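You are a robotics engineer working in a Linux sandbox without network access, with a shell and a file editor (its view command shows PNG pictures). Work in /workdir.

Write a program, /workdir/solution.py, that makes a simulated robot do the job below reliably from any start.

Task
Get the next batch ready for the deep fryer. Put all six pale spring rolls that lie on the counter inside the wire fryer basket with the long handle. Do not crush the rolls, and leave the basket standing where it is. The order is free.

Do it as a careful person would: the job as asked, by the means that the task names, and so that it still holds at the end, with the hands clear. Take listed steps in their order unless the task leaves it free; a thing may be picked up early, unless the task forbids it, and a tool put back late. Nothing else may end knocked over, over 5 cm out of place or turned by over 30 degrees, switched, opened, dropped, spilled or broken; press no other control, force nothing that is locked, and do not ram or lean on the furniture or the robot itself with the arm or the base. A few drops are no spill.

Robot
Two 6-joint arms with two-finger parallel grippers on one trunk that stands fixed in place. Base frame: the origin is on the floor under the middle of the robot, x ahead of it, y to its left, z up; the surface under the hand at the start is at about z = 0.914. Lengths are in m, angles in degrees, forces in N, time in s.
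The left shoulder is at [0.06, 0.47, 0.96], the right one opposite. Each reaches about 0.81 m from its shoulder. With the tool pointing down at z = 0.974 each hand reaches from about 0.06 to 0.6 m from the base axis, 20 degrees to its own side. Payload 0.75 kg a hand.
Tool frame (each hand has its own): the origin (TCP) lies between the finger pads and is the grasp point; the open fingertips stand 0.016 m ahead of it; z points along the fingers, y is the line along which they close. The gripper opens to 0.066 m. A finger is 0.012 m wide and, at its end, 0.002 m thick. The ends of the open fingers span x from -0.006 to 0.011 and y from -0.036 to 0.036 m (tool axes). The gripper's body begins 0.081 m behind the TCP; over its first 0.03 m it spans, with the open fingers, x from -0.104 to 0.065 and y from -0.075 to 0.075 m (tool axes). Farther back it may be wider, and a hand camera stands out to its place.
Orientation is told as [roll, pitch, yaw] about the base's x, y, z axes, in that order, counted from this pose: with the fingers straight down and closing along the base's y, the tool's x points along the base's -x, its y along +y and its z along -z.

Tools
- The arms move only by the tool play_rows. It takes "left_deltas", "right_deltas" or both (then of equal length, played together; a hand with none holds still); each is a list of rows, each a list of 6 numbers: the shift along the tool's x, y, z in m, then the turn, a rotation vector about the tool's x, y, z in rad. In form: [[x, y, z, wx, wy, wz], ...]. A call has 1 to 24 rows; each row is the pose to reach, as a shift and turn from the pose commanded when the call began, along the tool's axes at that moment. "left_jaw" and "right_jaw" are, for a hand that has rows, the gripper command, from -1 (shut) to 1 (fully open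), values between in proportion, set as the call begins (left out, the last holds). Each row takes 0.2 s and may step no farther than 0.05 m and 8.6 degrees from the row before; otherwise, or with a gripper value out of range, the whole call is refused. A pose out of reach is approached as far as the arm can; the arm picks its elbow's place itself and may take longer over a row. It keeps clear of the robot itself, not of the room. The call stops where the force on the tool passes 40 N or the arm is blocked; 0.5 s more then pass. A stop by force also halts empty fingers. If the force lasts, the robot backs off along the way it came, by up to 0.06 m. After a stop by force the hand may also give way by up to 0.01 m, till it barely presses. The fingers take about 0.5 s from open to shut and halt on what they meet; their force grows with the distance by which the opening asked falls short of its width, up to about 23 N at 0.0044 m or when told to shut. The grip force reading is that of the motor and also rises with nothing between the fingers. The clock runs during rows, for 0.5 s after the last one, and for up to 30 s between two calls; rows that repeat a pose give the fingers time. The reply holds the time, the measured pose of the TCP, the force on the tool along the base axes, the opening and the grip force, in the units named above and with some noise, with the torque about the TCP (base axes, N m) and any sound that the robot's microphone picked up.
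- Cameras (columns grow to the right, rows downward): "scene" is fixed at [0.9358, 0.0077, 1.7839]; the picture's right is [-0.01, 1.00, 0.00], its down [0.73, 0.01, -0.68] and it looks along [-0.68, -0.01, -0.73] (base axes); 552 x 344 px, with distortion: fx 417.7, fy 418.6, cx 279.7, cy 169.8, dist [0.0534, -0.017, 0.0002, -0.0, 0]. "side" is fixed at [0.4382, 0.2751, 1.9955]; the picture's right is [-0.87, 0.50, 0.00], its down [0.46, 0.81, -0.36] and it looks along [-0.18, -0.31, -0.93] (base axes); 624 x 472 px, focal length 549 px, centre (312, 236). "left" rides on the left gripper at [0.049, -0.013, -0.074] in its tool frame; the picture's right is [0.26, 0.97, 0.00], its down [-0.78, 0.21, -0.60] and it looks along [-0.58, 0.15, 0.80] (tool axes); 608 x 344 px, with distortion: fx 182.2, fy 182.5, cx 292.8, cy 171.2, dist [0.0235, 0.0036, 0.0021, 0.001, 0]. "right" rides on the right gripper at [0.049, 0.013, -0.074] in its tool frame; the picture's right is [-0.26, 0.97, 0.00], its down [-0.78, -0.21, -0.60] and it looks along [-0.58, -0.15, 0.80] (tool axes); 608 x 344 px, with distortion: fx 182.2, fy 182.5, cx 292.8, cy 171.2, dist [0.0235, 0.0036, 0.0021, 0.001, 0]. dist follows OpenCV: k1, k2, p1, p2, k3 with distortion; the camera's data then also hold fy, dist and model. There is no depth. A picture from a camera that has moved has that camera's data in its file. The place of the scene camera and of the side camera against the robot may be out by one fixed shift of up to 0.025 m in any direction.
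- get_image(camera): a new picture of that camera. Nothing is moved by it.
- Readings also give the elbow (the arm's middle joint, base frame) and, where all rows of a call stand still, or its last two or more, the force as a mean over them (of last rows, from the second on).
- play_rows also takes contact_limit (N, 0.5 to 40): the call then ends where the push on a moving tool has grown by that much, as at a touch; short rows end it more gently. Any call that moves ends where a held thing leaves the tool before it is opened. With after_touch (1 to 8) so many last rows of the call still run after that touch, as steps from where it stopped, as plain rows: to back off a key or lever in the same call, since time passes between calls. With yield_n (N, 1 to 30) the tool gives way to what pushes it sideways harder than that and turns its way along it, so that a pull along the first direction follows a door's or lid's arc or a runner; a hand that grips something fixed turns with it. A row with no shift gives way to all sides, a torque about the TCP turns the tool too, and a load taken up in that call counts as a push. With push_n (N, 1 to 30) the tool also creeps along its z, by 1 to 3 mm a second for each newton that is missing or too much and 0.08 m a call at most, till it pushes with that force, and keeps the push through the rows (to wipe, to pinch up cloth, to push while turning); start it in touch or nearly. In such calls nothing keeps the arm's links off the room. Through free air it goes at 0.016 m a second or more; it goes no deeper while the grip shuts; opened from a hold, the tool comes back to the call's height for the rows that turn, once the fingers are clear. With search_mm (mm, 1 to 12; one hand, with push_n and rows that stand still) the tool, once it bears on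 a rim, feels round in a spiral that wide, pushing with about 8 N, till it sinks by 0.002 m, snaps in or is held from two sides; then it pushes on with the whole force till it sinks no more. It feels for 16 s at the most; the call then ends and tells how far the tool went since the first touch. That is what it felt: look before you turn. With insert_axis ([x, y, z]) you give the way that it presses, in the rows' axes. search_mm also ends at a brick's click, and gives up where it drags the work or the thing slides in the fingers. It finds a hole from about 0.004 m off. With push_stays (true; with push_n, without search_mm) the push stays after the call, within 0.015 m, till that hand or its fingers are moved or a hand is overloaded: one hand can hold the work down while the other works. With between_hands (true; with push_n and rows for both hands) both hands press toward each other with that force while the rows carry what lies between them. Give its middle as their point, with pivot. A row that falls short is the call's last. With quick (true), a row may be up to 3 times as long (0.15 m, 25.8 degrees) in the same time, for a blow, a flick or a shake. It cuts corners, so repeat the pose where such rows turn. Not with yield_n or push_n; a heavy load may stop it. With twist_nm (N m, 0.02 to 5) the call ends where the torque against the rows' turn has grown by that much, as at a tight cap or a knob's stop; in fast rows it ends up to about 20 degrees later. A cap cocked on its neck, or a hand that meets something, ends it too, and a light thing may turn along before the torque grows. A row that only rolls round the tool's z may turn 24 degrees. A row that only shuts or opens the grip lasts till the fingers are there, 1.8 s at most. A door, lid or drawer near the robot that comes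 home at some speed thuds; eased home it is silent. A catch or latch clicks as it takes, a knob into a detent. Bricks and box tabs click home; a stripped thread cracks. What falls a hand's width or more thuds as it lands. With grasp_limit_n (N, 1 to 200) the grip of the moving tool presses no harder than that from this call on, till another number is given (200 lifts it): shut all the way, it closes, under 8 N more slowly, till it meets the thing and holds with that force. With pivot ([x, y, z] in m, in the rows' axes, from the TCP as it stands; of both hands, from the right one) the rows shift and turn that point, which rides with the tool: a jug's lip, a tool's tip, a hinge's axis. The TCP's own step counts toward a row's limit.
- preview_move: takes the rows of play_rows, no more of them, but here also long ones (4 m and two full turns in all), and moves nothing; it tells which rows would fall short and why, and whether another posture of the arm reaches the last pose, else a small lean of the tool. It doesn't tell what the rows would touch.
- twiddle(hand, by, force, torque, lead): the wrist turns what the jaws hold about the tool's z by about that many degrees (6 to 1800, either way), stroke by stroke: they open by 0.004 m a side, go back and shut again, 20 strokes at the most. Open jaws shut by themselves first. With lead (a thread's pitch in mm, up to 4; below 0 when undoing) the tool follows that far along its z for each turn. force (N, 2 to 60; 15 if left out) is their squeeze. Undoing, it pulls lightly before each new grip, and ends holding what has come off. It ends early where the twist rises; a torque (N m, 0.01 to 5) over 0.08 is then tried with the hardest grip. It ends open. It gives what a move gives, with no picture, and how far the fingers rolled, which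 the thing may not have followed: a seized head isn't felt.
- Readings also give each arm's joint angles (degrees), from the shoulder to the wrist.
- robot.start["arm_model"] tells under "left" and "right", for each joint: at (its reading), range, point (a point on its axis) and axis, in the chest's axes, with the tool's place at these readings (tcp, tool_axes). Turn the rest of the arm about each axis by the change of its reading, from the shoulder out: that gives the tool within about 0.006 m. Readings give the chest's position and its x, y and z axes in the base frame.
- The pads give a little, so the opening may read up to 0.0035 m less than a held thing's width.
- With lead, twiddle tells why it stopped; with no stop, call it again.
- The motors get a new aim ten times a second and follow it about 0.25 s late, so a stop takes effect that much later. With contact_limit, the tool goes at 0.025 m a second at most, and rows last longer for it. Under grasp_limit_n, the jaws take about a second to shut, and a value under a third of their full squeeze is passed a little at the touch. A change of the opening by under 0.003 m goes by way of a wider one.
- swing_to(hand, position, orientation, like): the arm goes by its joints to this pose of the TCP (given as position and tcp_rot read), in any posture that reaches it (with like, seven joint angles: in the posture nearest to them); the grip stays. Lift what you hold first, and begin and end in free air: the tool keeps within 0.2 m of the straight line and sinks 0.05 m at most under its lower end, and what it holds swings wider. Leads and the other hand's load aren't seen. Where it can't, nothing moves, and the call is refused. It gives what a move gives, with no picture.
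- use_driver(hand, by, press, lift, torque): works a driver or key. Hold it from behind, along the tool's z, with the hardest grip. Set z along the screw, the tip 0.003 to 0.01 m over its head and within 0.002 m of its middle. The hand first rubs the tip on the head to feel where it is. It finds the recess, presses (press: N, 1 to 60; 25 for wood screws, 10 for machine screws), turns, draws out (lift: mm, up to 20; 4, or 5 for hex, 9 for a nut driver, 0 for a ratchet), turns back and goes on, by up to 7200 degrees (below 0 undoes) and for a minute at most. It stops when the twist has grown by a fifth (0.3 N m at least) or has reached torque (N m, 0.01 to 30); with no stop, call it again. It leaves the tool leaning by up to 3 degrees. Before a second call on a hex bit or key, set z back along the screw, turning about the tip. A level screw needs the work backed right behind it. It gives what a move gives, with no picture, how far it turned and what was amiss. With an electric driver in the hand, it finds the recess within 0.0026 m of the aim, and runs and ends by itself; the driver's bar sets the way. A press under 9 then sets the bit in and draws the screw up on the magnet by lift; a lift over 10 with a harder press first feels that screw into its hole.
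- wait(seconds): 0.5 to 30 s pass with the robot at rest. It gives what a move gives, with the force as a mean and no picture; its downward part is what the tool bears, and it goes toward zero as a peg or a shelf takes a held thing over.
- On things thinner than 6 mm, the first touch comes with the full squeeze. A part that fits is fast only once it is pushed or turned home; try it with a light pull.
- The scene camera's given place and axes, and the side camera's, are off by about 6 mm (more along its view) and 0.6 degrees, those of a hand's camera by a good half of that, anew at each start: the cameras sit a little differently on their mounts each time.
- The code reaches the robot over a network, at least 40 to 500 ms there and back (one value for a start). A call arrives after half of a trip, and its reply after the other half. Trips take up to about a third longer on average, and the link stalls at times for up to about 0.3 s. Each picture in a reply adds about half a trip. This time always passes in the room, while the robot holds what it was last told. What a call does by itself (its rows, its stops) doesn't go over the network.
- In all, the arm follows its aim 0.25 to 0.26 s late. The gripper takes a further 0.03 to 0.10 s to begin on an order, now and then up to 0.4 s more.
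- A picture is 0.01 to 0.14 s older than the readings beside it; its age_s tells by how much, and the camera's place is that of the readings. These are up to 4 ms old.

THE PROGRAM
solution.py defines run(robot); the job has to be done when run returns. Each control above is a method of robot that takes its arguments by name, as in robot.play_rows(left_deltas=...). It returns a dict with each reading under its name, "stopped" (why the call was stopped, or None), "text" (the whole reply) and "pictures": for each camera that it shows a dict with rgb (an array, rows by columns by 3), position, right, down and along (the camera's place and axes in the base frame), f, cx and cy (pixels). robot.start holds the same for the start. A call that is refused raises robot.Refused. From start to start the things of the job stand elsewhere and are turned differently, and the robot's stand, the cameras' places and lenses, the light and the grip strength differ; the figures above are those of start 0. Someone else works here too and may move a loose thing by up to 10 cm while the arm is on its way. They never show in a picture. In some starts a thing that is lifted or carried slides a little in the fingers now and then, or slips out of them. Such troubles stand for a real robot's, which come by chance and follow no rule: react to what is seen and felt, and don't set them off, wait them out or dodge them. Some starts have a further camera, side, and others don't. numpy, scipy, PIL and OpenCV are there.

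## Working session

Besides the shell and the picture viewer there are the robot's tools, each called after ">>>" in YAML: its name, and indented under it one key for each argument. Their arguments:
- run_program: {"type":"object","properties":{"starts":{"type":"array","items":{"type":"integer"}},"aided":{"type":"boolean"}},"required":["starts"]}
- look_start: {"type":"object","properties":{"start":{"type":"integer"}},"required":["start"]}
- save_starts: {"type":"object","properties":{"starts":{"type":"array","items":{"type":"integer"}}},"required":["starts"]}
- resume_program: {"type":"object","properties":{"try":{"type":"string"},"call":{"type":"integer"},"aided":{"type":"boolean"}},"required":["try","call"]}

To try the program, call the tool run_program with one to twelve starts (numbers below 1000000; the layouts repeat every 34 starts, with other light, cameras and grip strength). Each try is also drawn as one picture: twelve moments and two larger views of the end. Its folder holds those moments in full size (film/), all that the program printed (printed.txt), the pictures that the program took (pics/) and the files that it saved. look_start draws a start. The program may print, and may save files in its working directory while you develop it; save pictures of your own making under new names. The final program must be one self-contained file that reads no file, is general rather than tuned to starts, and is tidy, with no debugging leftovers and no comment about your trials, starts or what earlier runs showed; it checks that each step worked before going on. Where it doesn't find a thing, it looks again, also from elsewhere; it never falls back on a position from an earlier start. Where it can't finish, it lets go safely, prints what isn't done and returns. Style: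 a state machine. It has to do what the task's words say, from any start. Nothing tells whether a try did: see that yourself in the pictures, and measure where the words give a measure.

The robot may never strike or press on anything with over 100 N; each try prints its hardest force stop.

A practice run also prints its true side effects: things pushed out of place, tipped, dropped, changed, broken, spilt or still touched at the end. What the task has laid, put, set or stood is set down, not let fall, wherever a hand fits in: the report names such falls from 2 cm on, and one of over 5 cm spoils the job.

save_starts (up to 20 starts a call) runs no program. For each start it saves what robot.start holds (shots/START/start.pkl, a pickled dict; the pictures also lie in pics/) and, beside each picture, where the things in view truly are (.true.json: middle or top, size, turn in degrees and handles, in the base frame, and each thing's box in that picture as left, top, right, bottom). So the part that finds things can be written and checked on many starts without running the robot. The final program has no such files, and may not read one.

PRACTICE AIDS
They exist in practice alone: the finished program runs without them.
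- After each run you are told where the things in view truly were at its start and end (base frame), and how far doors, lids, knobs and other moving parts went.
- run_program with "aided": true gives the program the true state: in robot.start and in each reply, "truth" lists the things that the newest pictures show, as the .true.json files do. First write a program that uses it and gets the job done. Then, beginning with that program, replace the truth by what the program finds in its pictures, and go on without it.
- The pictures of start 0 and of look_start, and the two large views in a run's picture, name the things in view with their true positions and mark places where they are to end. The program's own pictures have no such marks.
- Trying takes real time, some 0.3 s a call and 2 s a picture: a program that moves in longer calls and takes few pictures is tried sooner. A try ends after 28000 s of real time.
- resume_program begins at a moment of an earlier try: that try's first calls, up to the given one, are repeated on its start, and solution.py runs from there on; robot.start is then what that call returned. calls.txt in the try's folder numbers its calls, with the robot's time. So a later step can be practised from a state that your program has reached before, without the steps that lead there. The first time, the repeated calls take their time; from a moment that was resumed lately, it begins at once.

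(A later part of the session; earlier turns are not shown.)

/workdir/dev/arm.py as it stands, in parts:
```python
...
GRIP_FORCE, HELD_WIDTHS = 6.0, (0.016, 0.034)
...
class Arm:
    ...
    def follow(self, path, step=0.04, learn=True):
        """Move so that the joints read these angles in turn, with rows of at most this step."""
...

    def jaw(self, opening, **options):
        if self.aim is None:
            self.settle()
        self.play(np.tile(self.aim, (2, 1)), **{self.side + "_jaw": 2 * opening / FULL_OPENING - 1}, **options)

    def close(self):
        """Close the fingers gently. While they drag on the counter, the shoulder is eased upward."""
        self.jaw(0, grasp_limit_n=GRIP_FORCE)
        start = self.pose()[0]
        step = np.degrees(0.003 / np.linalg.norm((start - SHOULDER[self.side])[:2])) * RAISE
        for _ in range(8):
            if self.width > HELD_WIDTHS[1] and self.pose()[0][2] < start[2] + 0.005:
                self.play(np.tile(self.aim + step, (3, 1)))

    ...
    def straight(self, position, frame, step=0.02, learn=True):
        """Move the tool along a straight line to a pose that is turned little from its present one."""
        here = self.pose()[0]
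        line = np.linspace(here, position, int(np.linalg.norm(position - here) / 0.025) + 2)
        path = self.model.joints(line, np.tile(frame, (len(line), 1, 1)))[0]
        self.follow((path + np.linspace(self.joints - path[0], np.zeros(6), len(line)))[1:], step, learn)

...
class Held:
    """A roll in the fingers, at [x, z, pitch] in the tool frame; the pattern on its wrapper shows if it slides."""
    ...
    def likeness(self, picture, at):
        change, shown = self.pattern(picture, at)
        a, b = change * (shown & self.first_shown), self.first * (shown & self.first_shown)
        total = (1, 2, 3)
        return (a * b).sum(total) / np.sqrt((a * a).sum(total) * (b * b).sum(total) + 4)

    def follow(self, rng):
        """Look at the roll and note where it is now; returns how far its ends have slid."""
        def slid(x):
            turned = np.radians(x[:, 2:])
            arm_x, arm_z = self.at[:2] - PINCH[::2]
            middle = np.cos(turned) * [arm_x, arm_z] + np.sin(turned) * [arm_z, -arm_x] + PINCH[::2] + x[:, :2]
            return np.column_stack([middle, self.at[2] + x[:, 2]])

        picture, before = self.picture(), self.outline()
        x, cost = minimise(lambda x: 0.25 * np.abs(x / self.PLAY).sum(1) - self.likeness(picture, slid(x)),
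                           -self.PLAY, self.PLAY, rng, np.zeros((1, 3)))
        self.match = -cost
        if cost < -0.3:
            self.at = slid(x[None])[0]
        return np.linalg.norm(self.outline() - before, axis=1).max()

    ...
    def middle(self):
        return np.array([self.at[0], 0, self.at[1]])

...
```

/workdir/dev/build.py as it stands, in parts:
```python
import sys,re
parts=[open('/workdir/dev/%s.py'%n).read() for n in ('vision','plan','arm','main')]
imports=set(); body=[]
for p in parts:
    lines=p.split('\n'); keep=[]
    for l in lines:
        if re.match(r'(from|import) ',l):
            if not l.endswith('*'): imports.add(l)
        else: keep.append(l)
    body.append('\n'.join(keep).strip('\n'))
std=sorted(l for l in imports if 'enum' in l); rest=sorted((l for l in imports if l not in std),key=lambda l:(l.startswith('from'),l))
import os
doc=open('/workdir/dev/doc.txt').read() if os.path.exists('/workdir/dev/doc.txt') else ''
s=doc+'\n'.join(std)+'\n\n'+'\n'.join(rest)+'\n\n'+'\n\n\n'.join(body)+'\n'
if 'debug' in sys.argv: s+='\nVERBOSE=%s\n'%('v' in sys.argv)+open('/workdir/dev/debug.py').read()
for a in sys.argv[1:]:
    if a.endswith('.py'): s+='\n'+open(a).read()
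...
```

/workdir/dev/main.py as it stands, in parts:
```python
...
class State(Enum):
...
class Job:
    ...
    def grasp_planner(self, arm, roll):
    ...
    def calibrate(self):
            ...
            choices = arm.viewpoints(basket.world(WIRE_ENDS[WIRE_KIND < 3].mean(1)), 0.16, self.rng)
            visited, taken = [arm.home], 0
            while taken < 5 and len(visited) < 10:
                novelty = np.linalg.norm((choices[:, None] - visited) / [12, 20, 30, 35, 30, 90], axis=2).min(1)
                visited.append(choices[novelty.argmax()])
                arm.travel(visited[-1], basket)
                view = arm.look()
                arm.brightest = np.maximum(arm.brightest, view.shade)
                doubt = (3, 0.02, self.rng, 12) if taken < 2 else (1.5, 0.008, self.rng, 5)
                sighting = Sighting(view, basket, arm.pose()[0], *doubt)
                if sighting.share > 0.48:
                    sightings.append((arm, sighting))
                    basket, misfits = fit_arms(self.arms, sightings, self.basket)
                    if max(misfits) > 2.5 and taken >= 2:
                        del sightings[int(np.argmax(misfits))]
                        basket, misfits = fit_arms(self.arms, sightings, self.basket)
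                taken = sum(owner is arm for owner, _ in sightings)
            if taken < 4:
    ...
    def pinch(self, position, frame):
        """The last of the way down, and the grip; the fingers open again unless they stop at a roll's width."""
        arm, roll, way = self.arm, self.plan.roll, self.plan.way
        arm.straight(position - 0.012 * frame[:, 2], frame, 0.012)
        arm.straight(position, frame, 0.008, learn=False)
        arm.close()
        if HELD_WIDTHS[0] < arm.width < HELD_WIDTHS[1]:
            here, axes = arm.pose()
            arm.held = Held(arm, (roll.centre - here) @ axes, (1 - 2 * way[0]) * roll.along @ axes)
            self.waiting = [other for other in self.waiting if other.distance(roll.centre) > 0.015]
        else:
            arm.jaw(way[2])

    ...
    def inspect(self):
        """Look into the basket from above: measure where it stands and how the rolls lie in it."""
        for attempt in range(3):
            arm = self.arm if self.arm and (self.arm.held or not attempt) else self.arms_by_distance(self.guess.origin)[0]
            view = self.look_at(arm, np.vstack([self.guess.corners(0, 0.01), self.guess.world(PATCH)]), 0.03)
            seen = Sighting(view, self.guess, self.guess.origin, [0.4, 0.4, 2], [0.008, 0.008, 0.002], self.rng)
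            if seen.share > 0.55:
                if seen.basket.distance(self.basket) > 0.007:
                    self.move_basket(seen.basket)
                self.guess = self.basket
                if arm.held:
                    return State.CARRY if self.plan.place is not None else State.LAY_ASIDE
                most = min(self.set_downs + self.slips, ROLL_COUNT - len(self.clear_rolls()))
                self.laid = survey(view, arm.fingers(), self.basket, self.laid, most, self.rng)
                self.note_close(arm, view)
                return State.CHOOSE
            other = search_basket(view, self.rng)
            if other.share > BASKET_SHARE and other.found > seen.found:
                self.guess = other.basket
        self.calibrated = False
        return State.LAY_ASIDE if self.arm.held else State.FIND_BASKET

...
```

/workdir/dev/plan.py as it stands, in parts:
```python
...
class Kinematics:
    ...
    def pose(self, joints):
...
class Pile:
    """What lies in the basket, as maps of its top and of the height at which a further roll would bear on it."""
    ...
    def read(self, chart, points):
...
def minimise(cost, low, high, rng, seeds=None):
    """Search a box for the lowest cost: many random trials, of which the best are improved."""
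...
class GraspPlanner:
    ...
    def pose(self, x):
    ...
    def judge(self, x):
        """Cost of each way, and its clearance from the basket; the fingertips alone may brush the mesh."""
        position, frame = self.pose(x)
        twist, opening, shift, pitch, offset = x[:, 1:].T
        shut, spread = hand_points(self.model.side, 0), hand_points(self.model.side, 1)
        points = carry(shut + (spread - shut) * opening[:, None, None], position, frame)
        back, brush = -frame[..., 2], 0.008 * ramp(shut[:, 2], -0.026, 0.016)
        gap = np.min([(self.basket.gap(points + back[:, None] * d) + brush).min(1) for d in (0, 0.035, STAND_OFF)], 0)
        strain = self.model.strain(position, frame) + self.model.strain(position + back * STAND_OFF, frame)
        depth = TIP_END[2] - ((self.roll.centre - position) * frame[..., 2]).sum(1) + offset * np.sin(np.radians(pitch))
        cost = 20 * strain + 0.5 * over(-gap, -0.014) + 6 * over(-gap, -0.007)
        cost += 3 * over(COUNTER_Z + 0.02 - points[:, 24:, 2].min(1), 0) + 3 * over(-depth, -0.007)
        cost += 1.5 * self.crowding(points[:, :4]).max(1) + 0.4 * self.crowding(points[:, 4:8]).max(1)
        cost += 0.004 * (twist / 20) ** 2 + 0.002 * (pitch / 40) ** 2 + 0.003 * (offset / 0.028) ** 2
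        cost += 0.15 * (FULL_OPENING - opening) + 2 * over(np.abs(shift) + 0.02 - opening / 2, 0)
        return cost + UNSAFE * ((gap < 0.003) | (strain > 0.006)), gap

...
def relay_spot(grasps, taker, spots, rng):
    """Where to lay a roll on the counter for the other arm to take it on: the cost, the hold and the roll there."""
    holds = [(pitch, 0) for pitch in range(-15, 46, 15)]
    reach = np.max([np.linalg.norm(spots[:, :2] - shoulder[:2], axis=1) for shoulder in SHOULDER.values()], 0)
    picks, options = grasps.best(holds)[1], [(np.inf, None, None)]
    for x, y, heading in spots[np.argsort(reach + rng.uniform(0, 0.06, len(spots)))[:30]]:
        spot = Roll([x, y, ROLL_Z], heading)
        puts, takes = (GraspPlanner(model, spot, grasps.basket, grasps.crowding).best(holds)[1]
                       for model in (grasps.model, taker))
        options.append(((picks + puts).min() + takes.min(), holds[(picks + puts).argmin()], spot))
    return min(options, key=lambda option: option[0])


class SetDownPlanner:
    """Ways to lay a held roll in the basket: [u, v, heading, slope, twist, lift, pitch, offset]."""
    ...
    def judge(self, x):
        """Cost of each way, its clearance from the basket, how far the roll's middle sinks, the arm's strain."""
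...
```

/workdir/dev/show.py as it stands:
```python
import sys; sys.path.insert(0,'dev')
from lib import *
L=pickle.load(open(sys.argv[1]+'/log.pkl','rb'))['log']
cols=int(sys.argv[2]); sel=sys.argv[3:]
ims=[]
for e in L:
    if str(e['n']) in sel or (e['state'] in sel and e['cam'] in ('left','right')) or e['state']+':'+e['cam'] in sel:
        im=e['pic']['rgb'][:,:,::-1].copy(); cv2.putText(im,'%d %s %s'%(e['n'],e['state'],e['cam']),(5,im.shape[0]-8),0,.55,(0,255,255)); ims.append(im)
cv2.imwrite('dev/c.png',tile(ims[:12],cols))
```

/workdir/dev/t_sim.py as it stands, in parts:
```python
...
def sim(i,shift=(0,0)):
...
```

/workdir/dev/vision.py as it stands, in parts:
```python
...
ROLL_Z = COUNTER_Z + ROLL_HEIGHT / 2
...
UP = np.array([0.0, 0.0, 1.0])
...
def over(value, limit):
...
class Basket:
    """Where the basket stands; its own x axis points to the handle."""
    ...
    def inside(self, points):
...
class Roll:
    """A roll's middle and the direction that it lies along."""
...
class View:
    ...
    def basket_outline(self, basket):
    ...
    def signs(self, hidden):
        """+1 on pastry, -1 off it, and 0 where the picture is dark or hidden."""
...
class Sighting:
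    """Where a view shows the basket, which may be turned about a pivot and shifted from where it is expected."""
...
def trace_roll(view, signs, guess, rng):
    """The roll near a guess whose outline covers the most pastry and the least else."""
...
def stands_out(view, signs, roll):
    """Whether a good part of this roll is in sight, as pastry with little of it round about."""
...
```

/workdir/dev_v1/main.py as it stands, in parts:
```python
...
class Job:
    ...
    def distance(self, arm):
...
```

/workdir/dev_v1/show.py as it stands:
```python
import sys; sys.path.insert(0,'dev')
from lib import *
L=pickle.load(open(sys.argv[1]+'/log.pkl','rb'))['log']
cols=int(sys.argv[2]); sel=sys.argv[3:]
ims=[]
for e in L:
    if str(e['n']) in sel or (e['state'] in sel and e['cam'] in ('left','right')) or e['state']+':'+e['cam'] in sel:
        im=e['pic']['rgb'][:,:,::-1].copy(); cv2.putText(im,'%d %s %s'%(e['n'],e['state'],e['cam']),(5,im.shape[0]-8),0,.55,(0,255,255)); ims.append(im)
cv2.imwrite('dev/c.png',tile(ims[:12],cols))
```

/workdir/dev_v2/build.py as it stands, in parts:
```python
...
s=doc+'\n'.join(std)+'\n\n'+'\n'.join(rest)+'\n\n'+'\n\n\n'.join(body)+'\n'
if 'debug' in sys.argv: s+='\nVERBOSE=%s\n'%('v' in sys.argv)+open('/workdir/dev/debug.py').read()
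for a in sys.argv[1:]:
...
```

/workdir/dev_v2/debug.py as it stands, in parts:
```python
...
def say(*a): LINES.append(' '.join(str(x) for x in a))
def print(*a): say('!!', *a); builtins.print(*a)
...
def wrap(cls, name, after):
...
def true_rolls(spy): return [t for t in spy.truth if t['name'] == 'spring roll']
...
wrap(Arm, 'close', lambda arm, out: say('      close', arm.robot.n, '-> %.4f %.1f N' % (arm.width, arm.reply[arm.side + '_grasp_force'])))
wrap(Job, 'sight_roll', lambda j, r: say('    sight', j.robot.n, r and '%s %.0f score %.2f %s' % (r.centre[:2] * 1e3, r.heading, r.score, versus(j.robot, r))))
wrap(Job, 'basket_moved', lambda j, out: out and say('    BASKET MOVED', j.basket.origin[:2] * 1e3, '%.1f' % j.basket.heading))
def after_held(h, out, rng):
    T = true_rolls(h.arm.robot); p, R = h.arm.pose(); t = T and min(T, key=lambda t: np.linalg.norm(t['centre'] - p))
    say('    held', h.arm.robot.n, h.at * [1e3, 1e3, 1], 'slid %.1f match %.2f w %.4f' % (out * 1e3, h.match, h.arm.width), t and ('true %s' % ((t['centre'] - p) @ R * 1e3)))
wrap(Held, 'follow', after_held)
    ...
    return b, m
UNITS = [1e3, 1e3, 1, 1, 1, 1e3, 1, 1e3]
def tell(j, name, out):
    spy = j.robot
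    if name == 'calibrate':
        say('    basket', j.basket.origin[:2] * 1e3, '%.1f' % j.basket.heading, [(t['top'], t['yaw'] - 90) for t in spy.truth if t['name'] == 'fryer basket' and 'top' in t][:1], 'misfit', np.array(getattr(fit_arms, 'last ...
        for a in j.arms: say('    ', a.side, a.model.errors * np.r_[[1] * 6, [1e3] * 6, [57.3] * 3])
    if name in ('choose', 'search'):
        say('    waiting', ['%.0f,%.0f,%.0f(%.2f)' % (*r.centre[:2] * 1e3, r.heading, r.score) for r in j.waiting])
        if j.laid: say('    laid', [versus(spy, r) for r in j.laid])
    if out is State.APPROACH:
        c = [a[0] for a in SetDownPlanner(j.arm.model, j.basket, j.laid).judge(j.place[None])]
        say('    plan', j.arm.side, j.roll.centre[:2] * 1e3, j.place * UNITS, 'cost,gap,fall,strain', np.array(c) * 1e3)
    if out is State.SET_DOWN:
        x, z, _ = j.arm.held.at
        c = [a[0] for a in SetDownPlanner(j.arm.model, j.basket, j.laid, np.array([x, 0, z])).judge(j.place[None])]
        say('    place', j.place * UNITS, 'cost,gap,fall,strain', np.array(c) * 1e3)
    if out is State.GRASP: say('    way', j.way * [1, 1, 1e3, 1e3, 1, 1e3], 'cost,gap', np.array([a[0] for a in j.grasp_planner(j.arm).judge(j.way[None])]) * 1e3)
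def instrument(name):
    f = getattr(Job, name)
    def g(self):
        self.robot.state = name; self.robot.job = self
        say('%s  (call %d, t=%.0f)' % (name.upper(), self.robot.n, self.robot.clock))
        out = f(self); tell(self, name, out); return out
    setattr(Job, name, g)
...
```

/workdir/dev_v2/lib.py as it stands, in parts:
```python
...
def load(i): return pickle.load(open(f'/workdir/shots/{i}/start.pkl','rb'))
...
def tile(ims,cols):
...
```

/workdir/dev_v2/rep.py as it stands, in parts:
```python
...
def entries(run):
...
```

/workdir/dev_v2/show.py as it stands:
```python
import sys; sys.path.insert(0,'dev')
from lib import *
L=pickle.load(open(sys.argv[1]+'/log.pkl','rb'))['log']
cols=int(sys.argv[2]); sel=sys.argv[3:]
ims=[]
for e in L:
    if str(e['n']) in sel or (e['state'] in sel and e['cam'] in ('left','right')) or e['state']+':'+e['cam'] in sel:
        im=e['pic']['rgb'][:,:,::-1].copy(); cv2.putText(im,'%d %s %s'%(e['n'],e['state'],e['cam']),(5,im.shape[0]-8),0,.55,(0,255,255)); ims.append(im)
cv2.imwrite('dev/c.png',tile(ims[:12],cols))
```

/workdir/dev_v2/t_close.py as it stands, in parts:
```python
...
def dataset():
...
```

```bash
cd /workdir; python3 - <<'E'
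p='/workdir/dev/debug.py'; s=open(p).read()
def rep(a,b):
    global s
    assert s.count(a)==1,(s.count(a),a); s=s.replace(a,b)
rep("lambda j, r: say('    sight'","lambda j, r, w: say('    sight'")
rep("wrap(Job, 'basket_moved', lambda j, out: out and say('    BASKET MOVED', j.basket.origin[:2] * 1e3, '%.1f' % j.basket.heading))",
"""def true_basket(spy): return [(t['top'][:2], t['yaw'] - 90) for t in spy.truth if t['name'] == 'fryer basket' and 'top' in t][:1]
wrap(Job, 'basket_moved', lambda j, out, *a: out is not False and say('    BASKET', 'MOVED' if out else 'UNSURE', j.guess.origin[:2] * 1e3, '%.1f' % j.guess.heading, true_basket(j.robot)))
wrap(Job, 'move_basket', lambda j, out, new: say('    basket at', new.origin[:2] * 1e3, '%.1f' % new.heading, true_basket(j.robot)))""")
i=s.index("UNITS ="); j=s.index("def instrument")
s=s[:i]+'''UNITS = [1e3, 1e3, 1, 1, 1, 1e3, 1, 1e3]
def tell(j, name, out):
    spy, p = j.robot, j.plan
    if name == 'calibrate':
        say('    misfit', np.array(getattr(fit_arms, 'last', [])), 'shares', [round(float(c.share), 2) for c in j.cameras])
        for a in j.arms: say('    ', a.side, a.model.errors * np.r_[[1] * 6, [1e3] * 6, [57.3] * 3])
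    if name in ('choose', 'search'):
        say('    waiting', ' '.join('%.0f,%.0f,%.0f(%.2f)' % (*r.centre[:2] * 1e3, r.heading, r.score) for r in j.waiting))
    if name == 'inspect' and j.laid and true_rolls(spy):
        T = np.array([t['centre'] for t in true_rolls(spy)]); D = [(T - r.centre)[np.linalg.norm(T - r.centre, axis=1).argmin()] * 1e3 for r in Pile(j.basket, j.laid).rolls]
        say('    laid', ' '.join('%.0f/%.0f' % (np.linalg.norm(d[:2]), d[2]) for d in D), 'true inside', j.basket.inside(T).sum())
    if out is State.APPROACH:
        if p.spot: say('    plan', p.arm.side, p.roll.centre[:2] * 1e3, 'RELAY', p.spot.centre[:2] * 1e3, p.spot.heading, p.hold, 'cost %.0f' % (p.cost * 1e3))
        else: say('    plan', p.arm.side, p.roll.centre[:2] * 1e3, p.place * UNITS, 'cost %.0f' % (p.cost * 1e3))
    if out is State.SET_DOWN:
        c = [a[0] for a in SetDownPlanner(j.arm.model, j.arm.margin, j.basket, j.laid, j.arm.held.middle()).judge(p.place[None])]
        say('    place', p.place * UNITS, 'cost,gap,fall,strain', np.array(c) * 1e3)
    if out is State.GRASP: say('    way', p.way * [1, 1, 1e3, 1e3, 1, 1e3], 'cost,gap', np.array([a[0] for a in j.grasp_planner(j.arm, p.roll).judge(p.way[None])]) * 1e3)
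'''+s[j:]
rep("        out = f(self); tell(self, name, out); return out","""        try: out = f(self)
        except ValueError:
            import traceback; say(traceback.format_exc()); raise
        tell(self, name, out); return out""")
open(p,'w').write(s)
E
cat > dev/t_close3.py <<'E'
from t_close import *
D=dataset(); E=[]; F=[]
for name,v,b,f,t,st,rgb in D:
    s=v.signs(np.maximum(v.basket_outline(b),f))
    for k in range(2):
        r=trace_roll(v,s,Roll([*t.centre[:2]+rng.normal(size=2)*.008,ROLL_Z],t.heading+rng.normal()*5),rng)
        d=r.centre-t.centre; E.append((d@t.along*1e3,d@np.cross(UP,t.along)*1e3,r.heading-t.heading,stands_out(v,s,r)))
        if not E[-1][3] or abs(E[-1][0])>8 or abs(E[-1][1])>5: print(name,st,np.array(E[-1]))
    for k in range(3):
        a=rng.uniform(0,6.28); r=trace_roll(v,s,Roll([*t.centre[:2]+rng.uniform(.03,.1)*np.array([np.cos(a),np.sin(a)]),ROLL_Z],t.heading+rng.normal()*15),rng)
        if stands_out(v,s,r): F.append((name,round(np.linalg.norm(r.centre-t.centre)*1e3)))
E=np.array(E); print(len(E),E.mean(0),E.std(0),'far starts accepted',[f for f in F if f[1]>6],len(F))
E
cat > dev/t_first.py <<'E'
from rep import *
import time
rng=np.random.default_rng(1); res={}
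for run in ['012_start2','012_start6','012_start25']:
    for e,a,view in entries('runs/'+run):
        if a and e['state']=='calibrate':
            t=[x for x in e['truth'] if x['name']=='fryer basket' and 'top' in x][0]; e['errors']=np.zeros(15); v=view.__call__(e,a)
            for d in (.02,.045):
                an=rng.uniform(0,6.28); g=Basket(t['top'][0]+d*np.cos(an),t['top'][1]+d*np.sin(an),t['yaw']-90+rng.normal()*2)
                t0=time.time(); s=Sighting(v,g,a.model.pose(v.joints)[0],3,.02,rng,12); res.setdefault(d,[]).append(s.share)
np.set_printoptions(precision=2)
for d in res: print(d,np.sort(res[d]))
print(time.time()-t0)
E
export OMP_NUM_THREADS=1 OPENBLAS_NUM_THREADS=1; (cd /workdir; python3 dev/t_close3.py > dev/o1.txt 2>&1 &  python3 dev/t_first.py > dev/o2.txt 2>&1; wait); cat dev/o1.txt dev/o2.txt
```

```text
012:197 grasp [3.9 5.1 1.9 1. ]
186 [-1.1  0.2 -0.3  1. ] [2.5 1.6 1.2 0. ] far starts accepted [('010:37', 77), ('010:40', 78), ('010:40', 96), ('010:64', 13), ('010:89', 13), ('010:111', 100), ('010:111', 165), ('010:137', 101), ('010:150', 110), ('010:150', 110), ('011:34', 78), ('011:37', 95), ('011:37', 80), ('011:136', 102), ('011:142', 101), ('011:147', 100), ('011:183', 8), ('011:214', 23), ('012:47', 31), ('012:141', 97), ('012:149', 27), ('012:149', 25), ('012:174', 14), ('012:178', 9), ('012:40', 7), ('012:217', 113), ('012:221', 110), ('012:272', 7), ('012:272', 9)] 145
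0.02 [0.57 0.6  0.61 0.61 0.62 0.64 0.65 0.66 0.67 0.69 0.69 0.69 0.72 0.72 0.72 0.74 0.74 0.74 0.74 0.75 0.75 0.75 0.77 0.77 0.77 0.78 0.79 0.79 0.82 0.84]
0.045 [0.47 0.57 0.59 0.6  0.61 0.61 0.61 0.62 0.64 0.65 0.66 0.68 0.69 0.69 0.71 0.72 0.72 0.74 0.74 0.75 0.75 0.75 0.77 0.77 0.77 0.78 0.78 0.79 0.79 0.81]
1.6220195293426514
```

```bash
cd /workdir
python3 dev/build.py debug
```

```text
1575 lines
```

>>> run_program:
  starts: [59]
  aided: true

```text
start 59: the program ran to its end; ended at 527 s after 254 calls; force stops 0; side effects: none; picture: runs/013_start59/film.png
truly, at the start (base frame, m): spring roll middle [0.576, -0.416, 0.926], turned -51.0 degrees; fryer basket top [0.495, -0.108, 0.918], turned 96.0 degrees; spring roll middle [0.52, -0.28, 0.925], turned -90.0 degrees; spring roll middle [0.421, -0.337, 0.926], turned -137.0 degrees; spring roll middle [0.66, 0.126, 0.926], turned 6.0 degrees; spring roll middle [0.534, 0.102, 0.926], turned 114.0 degrees; spring roll middle [0.411, 0.141, 0.927], turned 112.0 degrees; tea towel middle [0.499, 0.36, 0.917], its own corners [[0.404, 0.222, 0.915], [0.41, 0.221, 0.917], [0.41, 0.231, 0.918], [0.407, 0.233, 0.919]], 26% lying open; trivet middle [0.54, 0.67, 0.923], turned -90.0 degrees
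truly, at the end (base frame, m): spring roll middle [0.574, -0.099, 0.953], turned -84.0 degrees; fryer basket top [0.495, -0.108, 0.918], turned 96.0 degrees; spring roll middle [0.54, -0.093, 0.952], turned 100.0 degrees; spring roll middle [0.505, -0.117, 0.932], turned -74.0 degrees; spring roll middle [0.548, -0.123, 0.93], turned -58.0 degrees; spring roll middle [0.469, -0.103, 0.93], turned 107.0 degrees; spring roll middle [0.572, -0.107, 0.931], turned -57.0 degrees; tea towel middle [0.499, 0.36, 0.917], its own corners [[0.404, 0.222, 0.915], [0.41, 0.221, 0.917], [0.41, 0.231, 0.918], [0.407, 0.233, 0.919]], 26% lying open; trivet middle [0.54, 0.67, 0.923], turned -90.0 degrees
truly, parts that move: kitchen scale tare button slides from 0 (shut) to 2 (open) mm: -0 at the start, -0 to -0 on the way, -0 at the end; left cupboard door turns from 0 (shut) to 108 (open) degrees: 0 at the start, 0 to 0 on the way, 0 at the end
Done: 6 rolls are in the basket.
```

```bash
cd /workdir; grep -v "follow\|waiting" runs/013_start59/trace.txt | cut -c1-170 | awk '{printf "%s%s", (/^[A-Z]/ ? "\n" : " |"), $0}' | sed 's/  */ /g' | cut -c1-330
```

```text
FIND_BASKET (call 0, t=0) | basket at [ 474.6 -110.1] 5.4 [([0.495, -0.108], 6.0)]
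CALIBRATE (call 2, t=0) | basket at [ 493.3 -105.6] 6.2 [([0.495, -0.108], 6.0)] | misfit [0.7 0.7 0.7 0.6 0.4 0.4 0.7 0.6 0.2 0.8] shares [0.7, 0.82] | left [-0.4 0.9 -0.5 1.8 -0.4 1.8 0.4 4.5 1.6 2.4 -1.9 0.8 0.6 0.3 0.1] | right [ 1.1 0. -0.3 -2.2 0.5 1.2 -0.6 -4.5 -0.9 1.2 1.9 1.6 0. 0.2 -0. ]
CHOOSE (call 34, t=95) | plan left [658.2 133.1] RELAY [445. 65.] 0.0 (45, 0) cost 86
APPROACH (call 36, t=95) | sight 38 [650.8 127. ] 6 score 1.00 al 9 ac -2 z 0 yaw 0 tilt 2 | way [ 0. 0. 62. 0. 45. 0.] cost,gap [ 6.9 49.9]
GRASP (call 39, t=109) | sight 42 [650.9 127.2] 6 score 1.00 al 9 ac -2 z 0 yaw -0 tilt 2 | close 45 -> 0.0229 9.8 N
LAY_ASIDE (call 47, t=123) | held 49 [-1.3 7.4 40.4] slid 6.4 match 0.35 w 0.0217 true [-1.6 -1.3 16.4] | held 51 [-0.8 7.5 41.2] slid 1.2 match 0.44 w 0.0217 true [-2.1 -1.9 16.6]
CHOOSE (call 58, t=143) | plan right [407.9 156. ] [ 60.8 -14.6 -64.2 7.5 22.3 3. 30. 0.2] cost 60
APPROACH (call 61, t=153) | sight 63 [405.5 151.2] 113 score 1.00 al -3 ac -3 z 1 yaw 1 tilt 0 | way [ 0. -32. 40. -5. 30. 0.2] cost,gap [46.2 20.6]
GRASP (call 64, t=158) | sight 68 [404.9 150.4] 113 score 1.00 al -2 ac -4 z 1 yaw 1 tilt 0 | close 71 -> 0.0241 5.1 N
CARRY (call 73, t=173) | held 76 [ 0.5 15.1 30.4] slid 0.2 match 0.37 w 0.0241 true [-0.8 2.1 20.4] | place [ 59. -15.4 -62. 4.3 30. 3. 30.2 0. ] cost,gap,fall,strain [11.8 18. 6.5 0. ]
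SET_DOWN (call 77, t=182)
INSPECT (call 85, t=202) | laid 4/1 true inside 1
CHOOSE (call 87, t=204) | plan right [445.6 68. ] [ 39.3 -20.4 -51.6 10.7 31.1 3. 50. 2.1] cost 30
APPROACH (call 89, t=204) | sight 91 [439.5 64.7] 1 score 1.00 al 9 ac -1 z 0 yaw 0 tilt 2 | way [ 0. 0. 62. 0. 50. 2.1] cost,gap [ 7.8 15. ]
GRASP (call 92, t=214) | sight 95 [438.8 66. ] 3 score 1.00 al 10 ac -3 z 0 yaw -2 tilt 2 | close 98 -> 0.0223 10.2 N
CARRY (call 100, t=227) | held 102 [ 1.4 9.7 50.2] slid 0.0 match 0.08 w 0.0220 true [-2.2 2.2 16.8] | place [ 39.3 -20.4 -51.6 10.6 30.9 3. 50.2 0. ] cost,gap,fall,strain [20.6 17.5 11.5 0. ]
SET_DOWN (call 103, t=232)
INSPECT (call 111, t=248) | laid 4/1 5/1 true inside 2
CHOOSE (call 113, t=250) | plan right [ 572.6 -407.4] [ 64.5 -1.2 89.9 0.2 -28. 3. -2.4 -4.5] cost 13
APPROACH (call 115, t=250) | sight 118 [ 574.4 -412.9] 128 score 1.00 al -3 ac 1 z 0 yaw 1 tilt 0 | way [ 0. 0. 62. 0. -2.4 -4.5] cost,gap [ 0.7 112.5]
GRASP (call 119, t=266) | sight 122 [ 574. -412.6] 128 score 1.00 al -4 ac 1 z 0 yaw 1 tilt 0 | close 125 -> 0.0235 3.5 N
CARRY (call 127, t=280) | held 129 [ 6. 5.1 -2.3] slid 0.1 match 0.64 w 0.0217 true [10.6 -3.9 8.5] | place [ 64. 0.6 89.6 -0.4 -27.2 3.2 -2.2 0. ] cost,gap,fall,strain [15.1 18.3 6.1 0. ]
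SET_DOWN (call 130, t=284)
INSPECT (call 138, t=302) | basket at [ 487.1 -108.8] 5.9 [([0.495, -0.108], 6.0)] | laid 6/1 4/-5 11/-3 true inside 3
CHOOSE (call 140, t=306) | plan left [531. 107.8] RELAY [430. 95.] 60.0 (-15, 0) cost 64
APPROACH (call 143, t=320) | sight 145 [532.7 104.4] 115 score 1.00 al -3 ac -0 z 0 yaw -1 tilt 0 | way [ 0. 0. 62. 0. -15. 0.] cost,gap [ 0.9 86.1]
GRASP (call 146, t=325) | sight 149 [532.8 104.3] 115 score 1.00 al -3 ac -0 z 0 yaw -1 tilt 0 | close 152 -> 0.0258 9.9 N
LAY_ASIDE (call 154, t=338) | held 156 [ 0. 8. -15.3] slid 0.6 match 0.73 w 0.0249 true [ 1.6 -2.5 8.8]
CHOOSE (call 163, t=354) | plan right [428.9 98. ] [ 38.2 10.8 89.7 4.9 -22.1 3. 40. -27. ] cost 29
APPROACH (call 166, t=362) | sight 168 [427.1 92.6] 59 score 1.00 al 2 ac -3 z 0 yaw -0 tilt 0 | way [ 0. 0. 50. 4. 40. -27.] cost,gap [13.8 7.6]
GRASP (call 169, t=367) | sight 173 [426.9 92.8] 58 score 1.00 al 2 ac -3 z 0 yaw 1 tilt 0 | close 176 -> 0.0261 8.3 N
CARRY (call 178, t=384) | held 180 [27.6 -4.9 28. ] slid 17.7 match 0.40 w 0.0252 true [23.3 -4.5 -8.6] | held 182 [23.9 -7. 36.4] slid 11.1 match 0.54 w 0.0252 true [23.1 -5. -8.8] | held 184 [23.3 -7.2 37.1] slid 1.1 match 0.65 w 0.0252 true [22.8 -5.3 -8.8] | place [-7. 10. 90. 2.3 9.4 3.1 36.4 0. ] cost,gap,fall,strain [13.4
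SET_DOWN (call 185, t=399)
INSPECT (call 193, t=414) | laid 5/1 5/0 11/-1 3/0 true inside 4
CHOOSE (call 195, t=417) | plan right [ 419. -331.2] [ 31.4 -10. 90. -7.4 -13.8 3. -11.3 -1.7] cost 16
APPROACH (call 197, t=417) | sight 199 [ 419.7 -336.7] 42 score 1.00 al 1 ac -1 z 0 yaw 1 tilt 0 | way [ 0. 0. 62. 0. -11.3 -1.7] cost,gap [ 0.8 32.5]
GRASP (call 200, t=425) | sight 203 [ 420.1 -337.7] 42 score 1.00 al 1 ac -0 z 0 yaw 1 tilt 0 | close 206 -> 0.0255 9.7 N
CARRY (call 208, t=439) | held 210 [ 4.3 5.8 -11.4] slid 0.1 match 0.61 w 0.0241 true [ 3.8 -3.9 7.9] | place [ 31.4 -10. 90. -7.4 -13.8 3. -11.4 0. ] cost,gap,fall,strain [15.4 21. 6.5 0. ]
SET_DOWN (call 212, t=443)
INSPECT (call 220, t=460) | basket at [ 495.2 -106.3] 5.8 [([0.495, -0.108], 6.0)] | laid 5/1 4/0 6/-0 2/0 5/1 true inside 5
CHOOSE (call 222, t=463) | plan right [ 519.3 -283.7] [ 41.9 10.4 -90. 9.8 27.9 3. 12.4 1.3] cost 19
APPROACH (call 224, t=463) | sight 226 [ 519.8 -281.1] 90 score 1.00 al 1 ac -0 z -1 yaw 0 tilt 1 | way [ 0. 0. 62. 0. 12.4 1.3] cost,gap [ 0.8 27. ]
GRASP (call 227, t=471) | sight 230 [ 519.5 -281.3] 90 score 1.00 al 1 ac -0 z -1 yaw -0 tilt 1 | close 233 -> 0.0223 6.7 N
CARRY (call 235, t=486) | held 238 [-1.3 6.3 7.5] slid 6.4 match 0.56 w 0.0223 true [0.6 3.5 9.9] | held 240 [ 0.9 6.6 12. ] slid 5.5 match 0.65 w 0.0223 true [ 0.1 3.6 10.1] | place [ 43.7 4.5 -90.6 4.7 29.8 3.1 7.5 0. ] cost,gap,fall,strain [20.1 20.5 10.7 0. ]
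SET_DOWN (call 241, t=498)
INSPECT (call 249, t=517) | laid 5/1 5/0 3/-0 3/0 4/-4 4/-2 true inside 6
CHOOSE (call 251, t=519)
SEARCH (call 253, t=519)
FINISH (call 254, t=526) |!! Done: 6 rolls are in the basket. |real 1025 s, cpu 121 s
```

View /workdir/runs/013_start59/film.png

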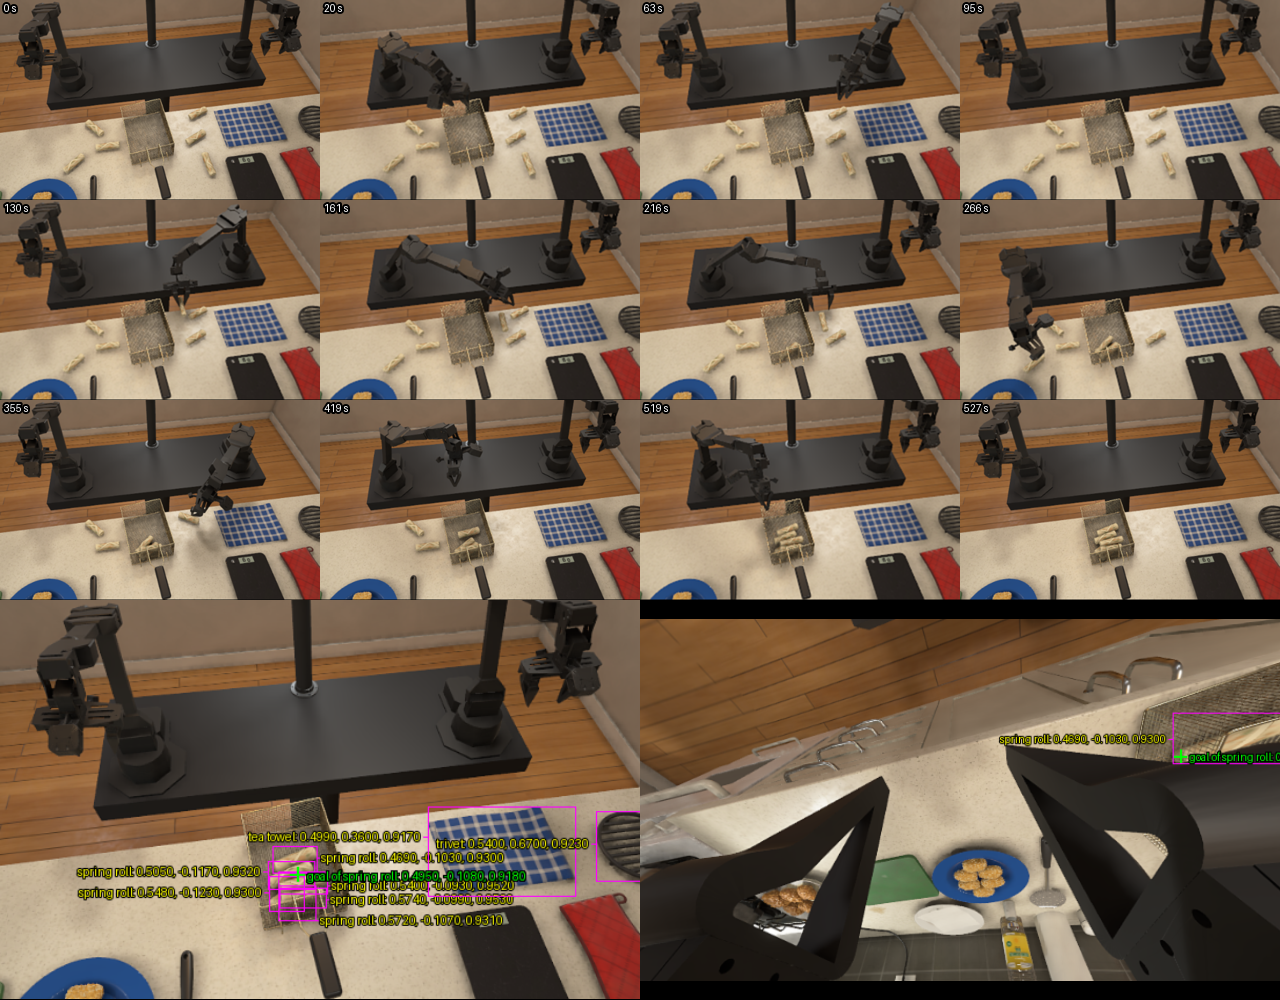

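```bash
cd /workdir; cat > dev/t_grip.py <<'E'
import pickle,sys
for run in sys.argv[1:]:
    M=pickle.load(open('runs/'+run+'/log.pkl','rb'))['moves']; cur=None
    for m in M:
        k=m['kw']; side='left' if 'left_deltas' in k else 'right'
        if 'grasp_limit_n' in k: cur=side; print('\n',run,m['n'],side[0],end=' ')
        elif side+'_jaw' in k: cur=None
        if cur==side and m['name']=='play_rows': print('%.1f/%.1f'%(m['reply'][side+'_width']*1e3,m['reply'][side+'_grasp_force']),end=' ')
E
python3 dev/t_grip.py 013_start59 012_start2 012_start6; python3 dev/show.py runs/013_start59 4 46 49 99 102 177 180 234 238
```

```text
 013_start59 45 l 22.9/9.8 21.7/5.7 21.7/5.8 21.7/5.8 21.7/6.3 21.7/5.7 21.7/5.5 21.7/5.5 
 013_start59 71 r 24.1/5.1 24.1/5.1 24.1/5.0 24.1/5.2 24.1/5.0 24.1/5.4 24.1/5.3 24.1/5.0 
 013_start59 98 r 22.3/10.2 22.0/4.3 22.0/5.4 22.0/4.4 22.0/5.1 22.0/4.8 22.0/5.0 
 013_start59 125 r 23.5/3.5 21.7/6.9 21.7/7.0 21.7/6.4 21.7/6.6 21.7/6.4 21.7/6.7 
 013_start59 152 l 25.8/9.9 24.9/5.4 24.9/5.9 24.9/6.0 24.9/5.4 24.9/6.3 24.9/5.6 
 013_start59 176 r 26.1/8.3 25.2/5.6 25.2/5.8 25.2/5.8 25.2/5.1 25.2/5.5 25.2/5.5 25.2/5.7 25.2/5.6 
 013_start59 206 r 25.5/9.7 24.1/5.9 24.1/5.8 24.1/6.4 24.1/6.2 24.1/5.6 24.1/6.5 
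 013_start59 233 r 22.3/6.7 22.3/6.0 22.3/6.1 22.3/5.9 22.3/6.6 22.3/6.5 22.3/6.1 22.3/6.2 22.3/6.2 
 012_start2 46 l 27.7/7.2 26.3/3.6 26.5/3.8 26.5/4.5 26.3/3.7 26.5/4.3 26.3/3.9 
 012_start2 73 l 23.4/5.3 23.0/5.0 23.0/4.9 23.1/5.3 23.1/5.0 23.1/4.7 23.1/5.3 23.1/4.7 
 012_start2 104 l 25.2/3.4 23.9/6.1 23.9/6.6 23.9/6.3 23.9/5.6 23.9/6.0 23.9/5.9 23.9/5.6 
 012_start2 133 r 24.4/7.0 23.5/4.5 23.5/4.8 23.5/4.8 23.5/5.0 23.4/4.6 23.4/4.6 
 012_start2 161 r 25.6/5.0 25.3/3.7 25.3/4.0 25.3/4.1 25.3/3.9 25.3/4.0 25.3/4.1 
 012_start2 188 r 23.2/6.0 22.7/4.0 22.5/4.7 22.5/4.7 22.5/4.2 22.5/4.6 22.5/5.0 
 012_start6 42 r 23.3/7.8 22.1/6.1 22.1/6.1 22.1/6.3 22.1/6.5 22.1/6.0 22.1/5.8 
 012_start6 69 r 26.0/8.1 24.4/5.7 24.4/5.9 24.4/5.4 24.4/5.5 24.4/5.5 24.4/5.3 
 012_start6 120 l 23.5/4.6 23.5/4.0 23.5/4.2 23.5/4.2 23.5/4.1 23.5/4.4 23.5/3.8 23.5/3.7 
 012_start6 148 l 26.2/4.4 25.4/5.1 25.4/4.6 25.4/3.8 25.4/4.1 25.4/4.3 25.4/3.8 25.4/4.3 
 012_start6 177 r 25.2/4.9 23.9/4.2 23.1/4.8 23.1/4.7 23.1/4.2 23.1/5.3 23.1/4.3 23.1/4.7 
 012_start6 207 l 27.3/8.9 25.6/4.8 25.6/5.4 25.6/4.8 25.6/4.8 25.6/4.3 25.6/4.8 25.6/4.4 
```

View /workdir/dev/c.png

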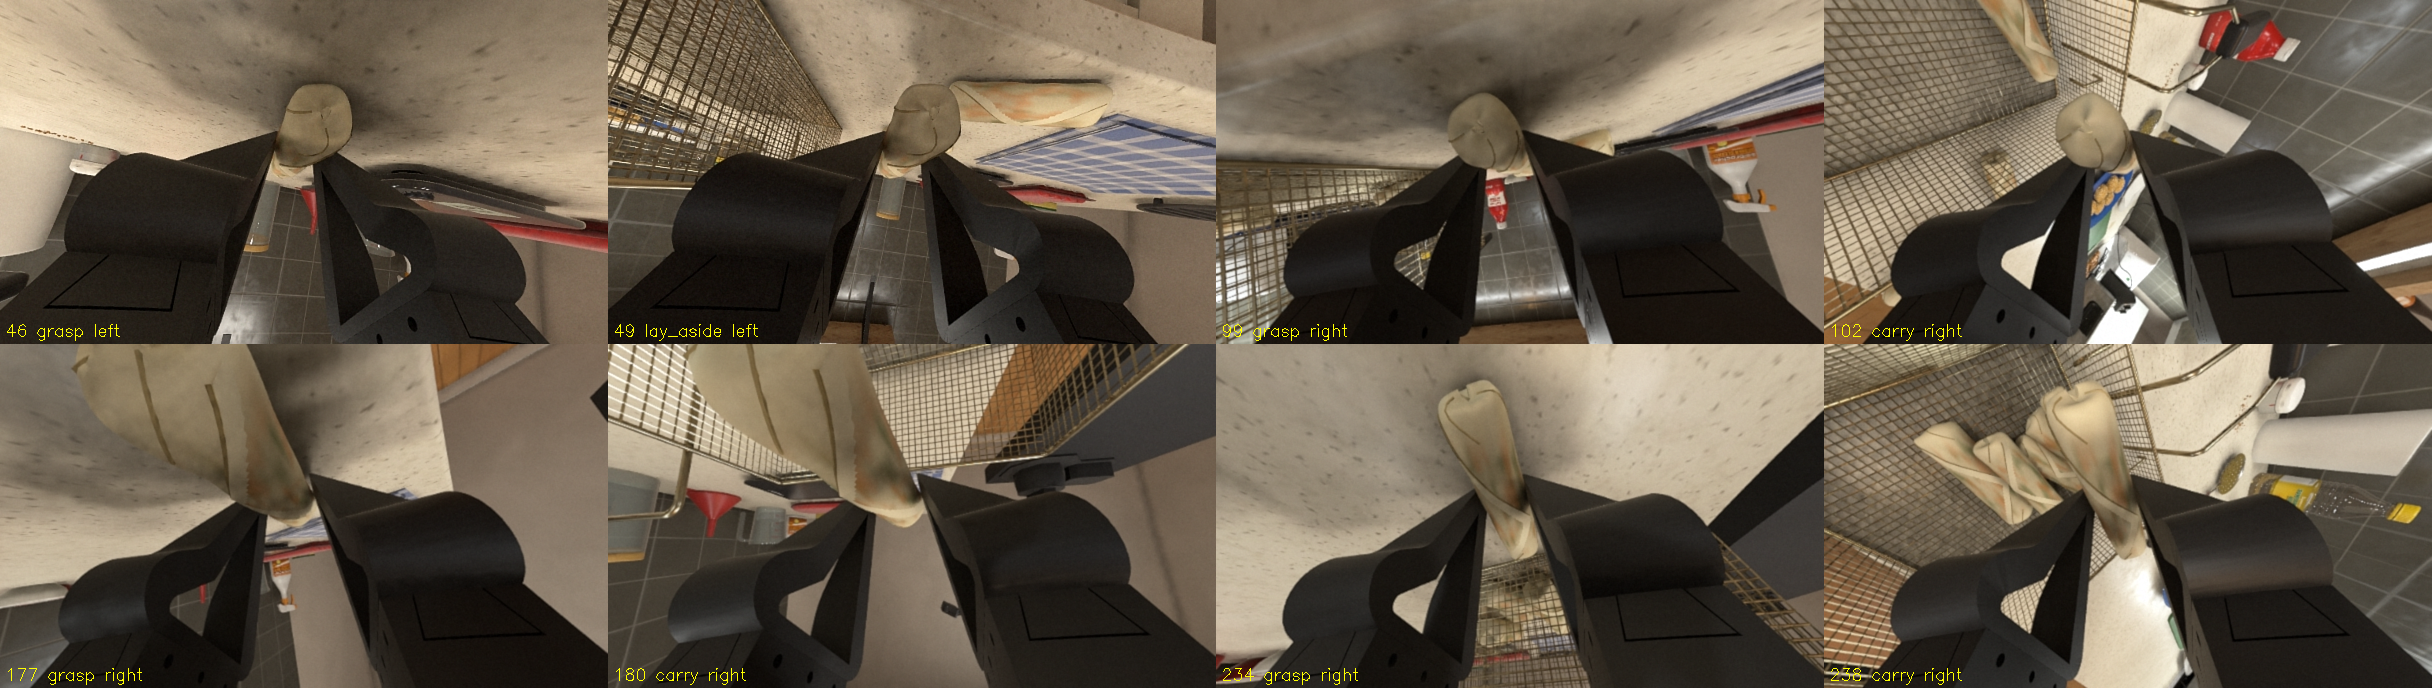

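```bash
cd /workdir; python3 - <<'E'
def edit(p,pairs):
    s=open(p).read()
    for a,b in pairs:
        assert s.count(a)==1,(s.count(a),a); s=s.replace(a,b)
    open(p,'w').write(s)
edit('dev/arm.py',[
("""    def jaw(self, opening, **options):""","""    def jaw(self, opening, rows=2, **options):"""),
("np.tile(self.aim, (2, 1)), **{","np.tile(self.aim, (rows, 1)), **{"),
("self.jaw(0, grasp_limit_n=GRIP_FORCE)","self.jaw(0, 5, grasp_limit_n=GRIP_FORCE)"),
("""        x, cost = minimise(lambda x: 0.25 * np.abs(x / self.PLAY).sum(1) - self.likeness(picture, slid(x)),
                           -self.PLAY, self.PLAY, rng, np.zeros((1, 3)))
        self.match = -cost
        if cost < -0.3:
""","""        still = self.likeness(picture, self.at[None])[0]
        x, cost = minimise(lambda x: 0.25 * np.abs(x / self.PLAY).sum(1) - self.likeness(picture, slid(x)),
                           -self.PLAY, self.PLAY, rng, np.zeros((1, 3)))
        self.match = still, -cost
        if -cost > max(0.35, still + 0.15):
""")])
edit('dev/debug.py',[("match %.2f w %.4f' % (out * 1e3, h.match,","match %.2f>%.2f w %.4f' % (out * 1e3, *h.match,")])
edit('dev/plan.py',[("+ 3 * over(-depth, -0.007)","+ 5 * over(-depth, -0.007)"),("len(spots)))[:30]]","len(spots)))[:18]]")])
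edit('dev/main.py',[
("        arm.straight(position, frame, 0.008, learn=False)\n        arm.close()","        arm.straight(position - 0.003 * UP, frame, 0.008, learn=False)\n        arm.close()"),
("if seen.basket.distance(self.basket) > 0.007:","if self.guess is not self.basket or seen.basket.distance(self.basket) > 0.013:"),
("doubt = (3, 0.02, self.rng, 12) if taken < 2 else (1.5, 0.008, self.rng, 5)\n                sighting = Sighting(view, basket, arm.pose()[0], *doubt)",
 "turns, shifts, tries = [(3, 0.02, 12), (3, 0.015, 6), (1.5, 0.008, 4)][min(taken, 2)]\n                sighting = Sighting(view, basket, arm.pose()[0], turns, shifts, self.rng, tries)"),
])
E
cat > dev/t_held2.py <<'E'
from rep import *
rng=np.random.default_rng(0)
for run in sys.argv[1:]:
    h=None; E=list(entries('runs/'+run))
    for k,(e,a,view) in enumerate(E):
        if a and e['held'] is not None and e['state'] in('carry','lay_aside'):
            if h is None or E[k-1][0]['state']=='grasp':
                e0,a0,v0=E[k-1]; v0(); at=e['held']; h=Held(a0,[at[0],0,at[1]],[-np.cos(np.radians(at[2])),0,np.sin(np.radians(at[2]))]); at0=h.at.copy()
                view(); s=h.follow(rng); print(e['n'],'%.0f %.2f>%.2f %.0f'%(at[2],*h.match,s*1e3),end=' | ')
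    print()
E
python3 dev/t_held2.py 013_start59 012_start2 012_start6; cat > dev/tr.sh <<'E'
#!/bin/bash
# short view of a trace: dev/tr.sh RUN [width]
grep -v "follow\|waiting" /workdir/runs/$1/trace.txt | cut -c1-200 | sed 's/score 1.00 //; s/cost,gap,fall,strain/cgfs/; s/(call \([0-9]*\), t=\([0-9]*\))/\1/' | awk '{printf "%s%s", (/^(CHOOSE|FIND|CALI|RECO|SEARCH|FINI)/ ? "\n" : " |"), $0}' | sed 's/  */ /g' | cut -c1-${2:-900}; echo
E
chmod +x dev/tr.sh; python3 dev/build.py debug
```

```text
49 45 0.26>0.35 0 | 76 30 0.37>0.37 0 | 102 50 -0.09>0.08 0 | 129 -2 0.64>0.64 0 | 156 -15 0.72>0.73 0 | 180 40 0.28>0.40 0 | 210 -11 0.61>0.61 0 | 238 13 0.54>0.56 0 | 
50 21 0.55>0.55 0 | 77 30 0.27>0.41 0 | 109 3 0.46>0.46 0 | 137 -13 0.82>0.82 0 | 165 3 0.74>0.75 0 | 192 14 0.69>0.77 0 | 
46 20 0.69>0.70 0 | 73 24 0.71>0.72 0 | 125 -20 0.80>0.80 0 | 153 -0 0.38>0.39 0 | 182 -7 0.66>0.69 0 | 212 20 0.47>0.53 0 | 
1576 lines
```

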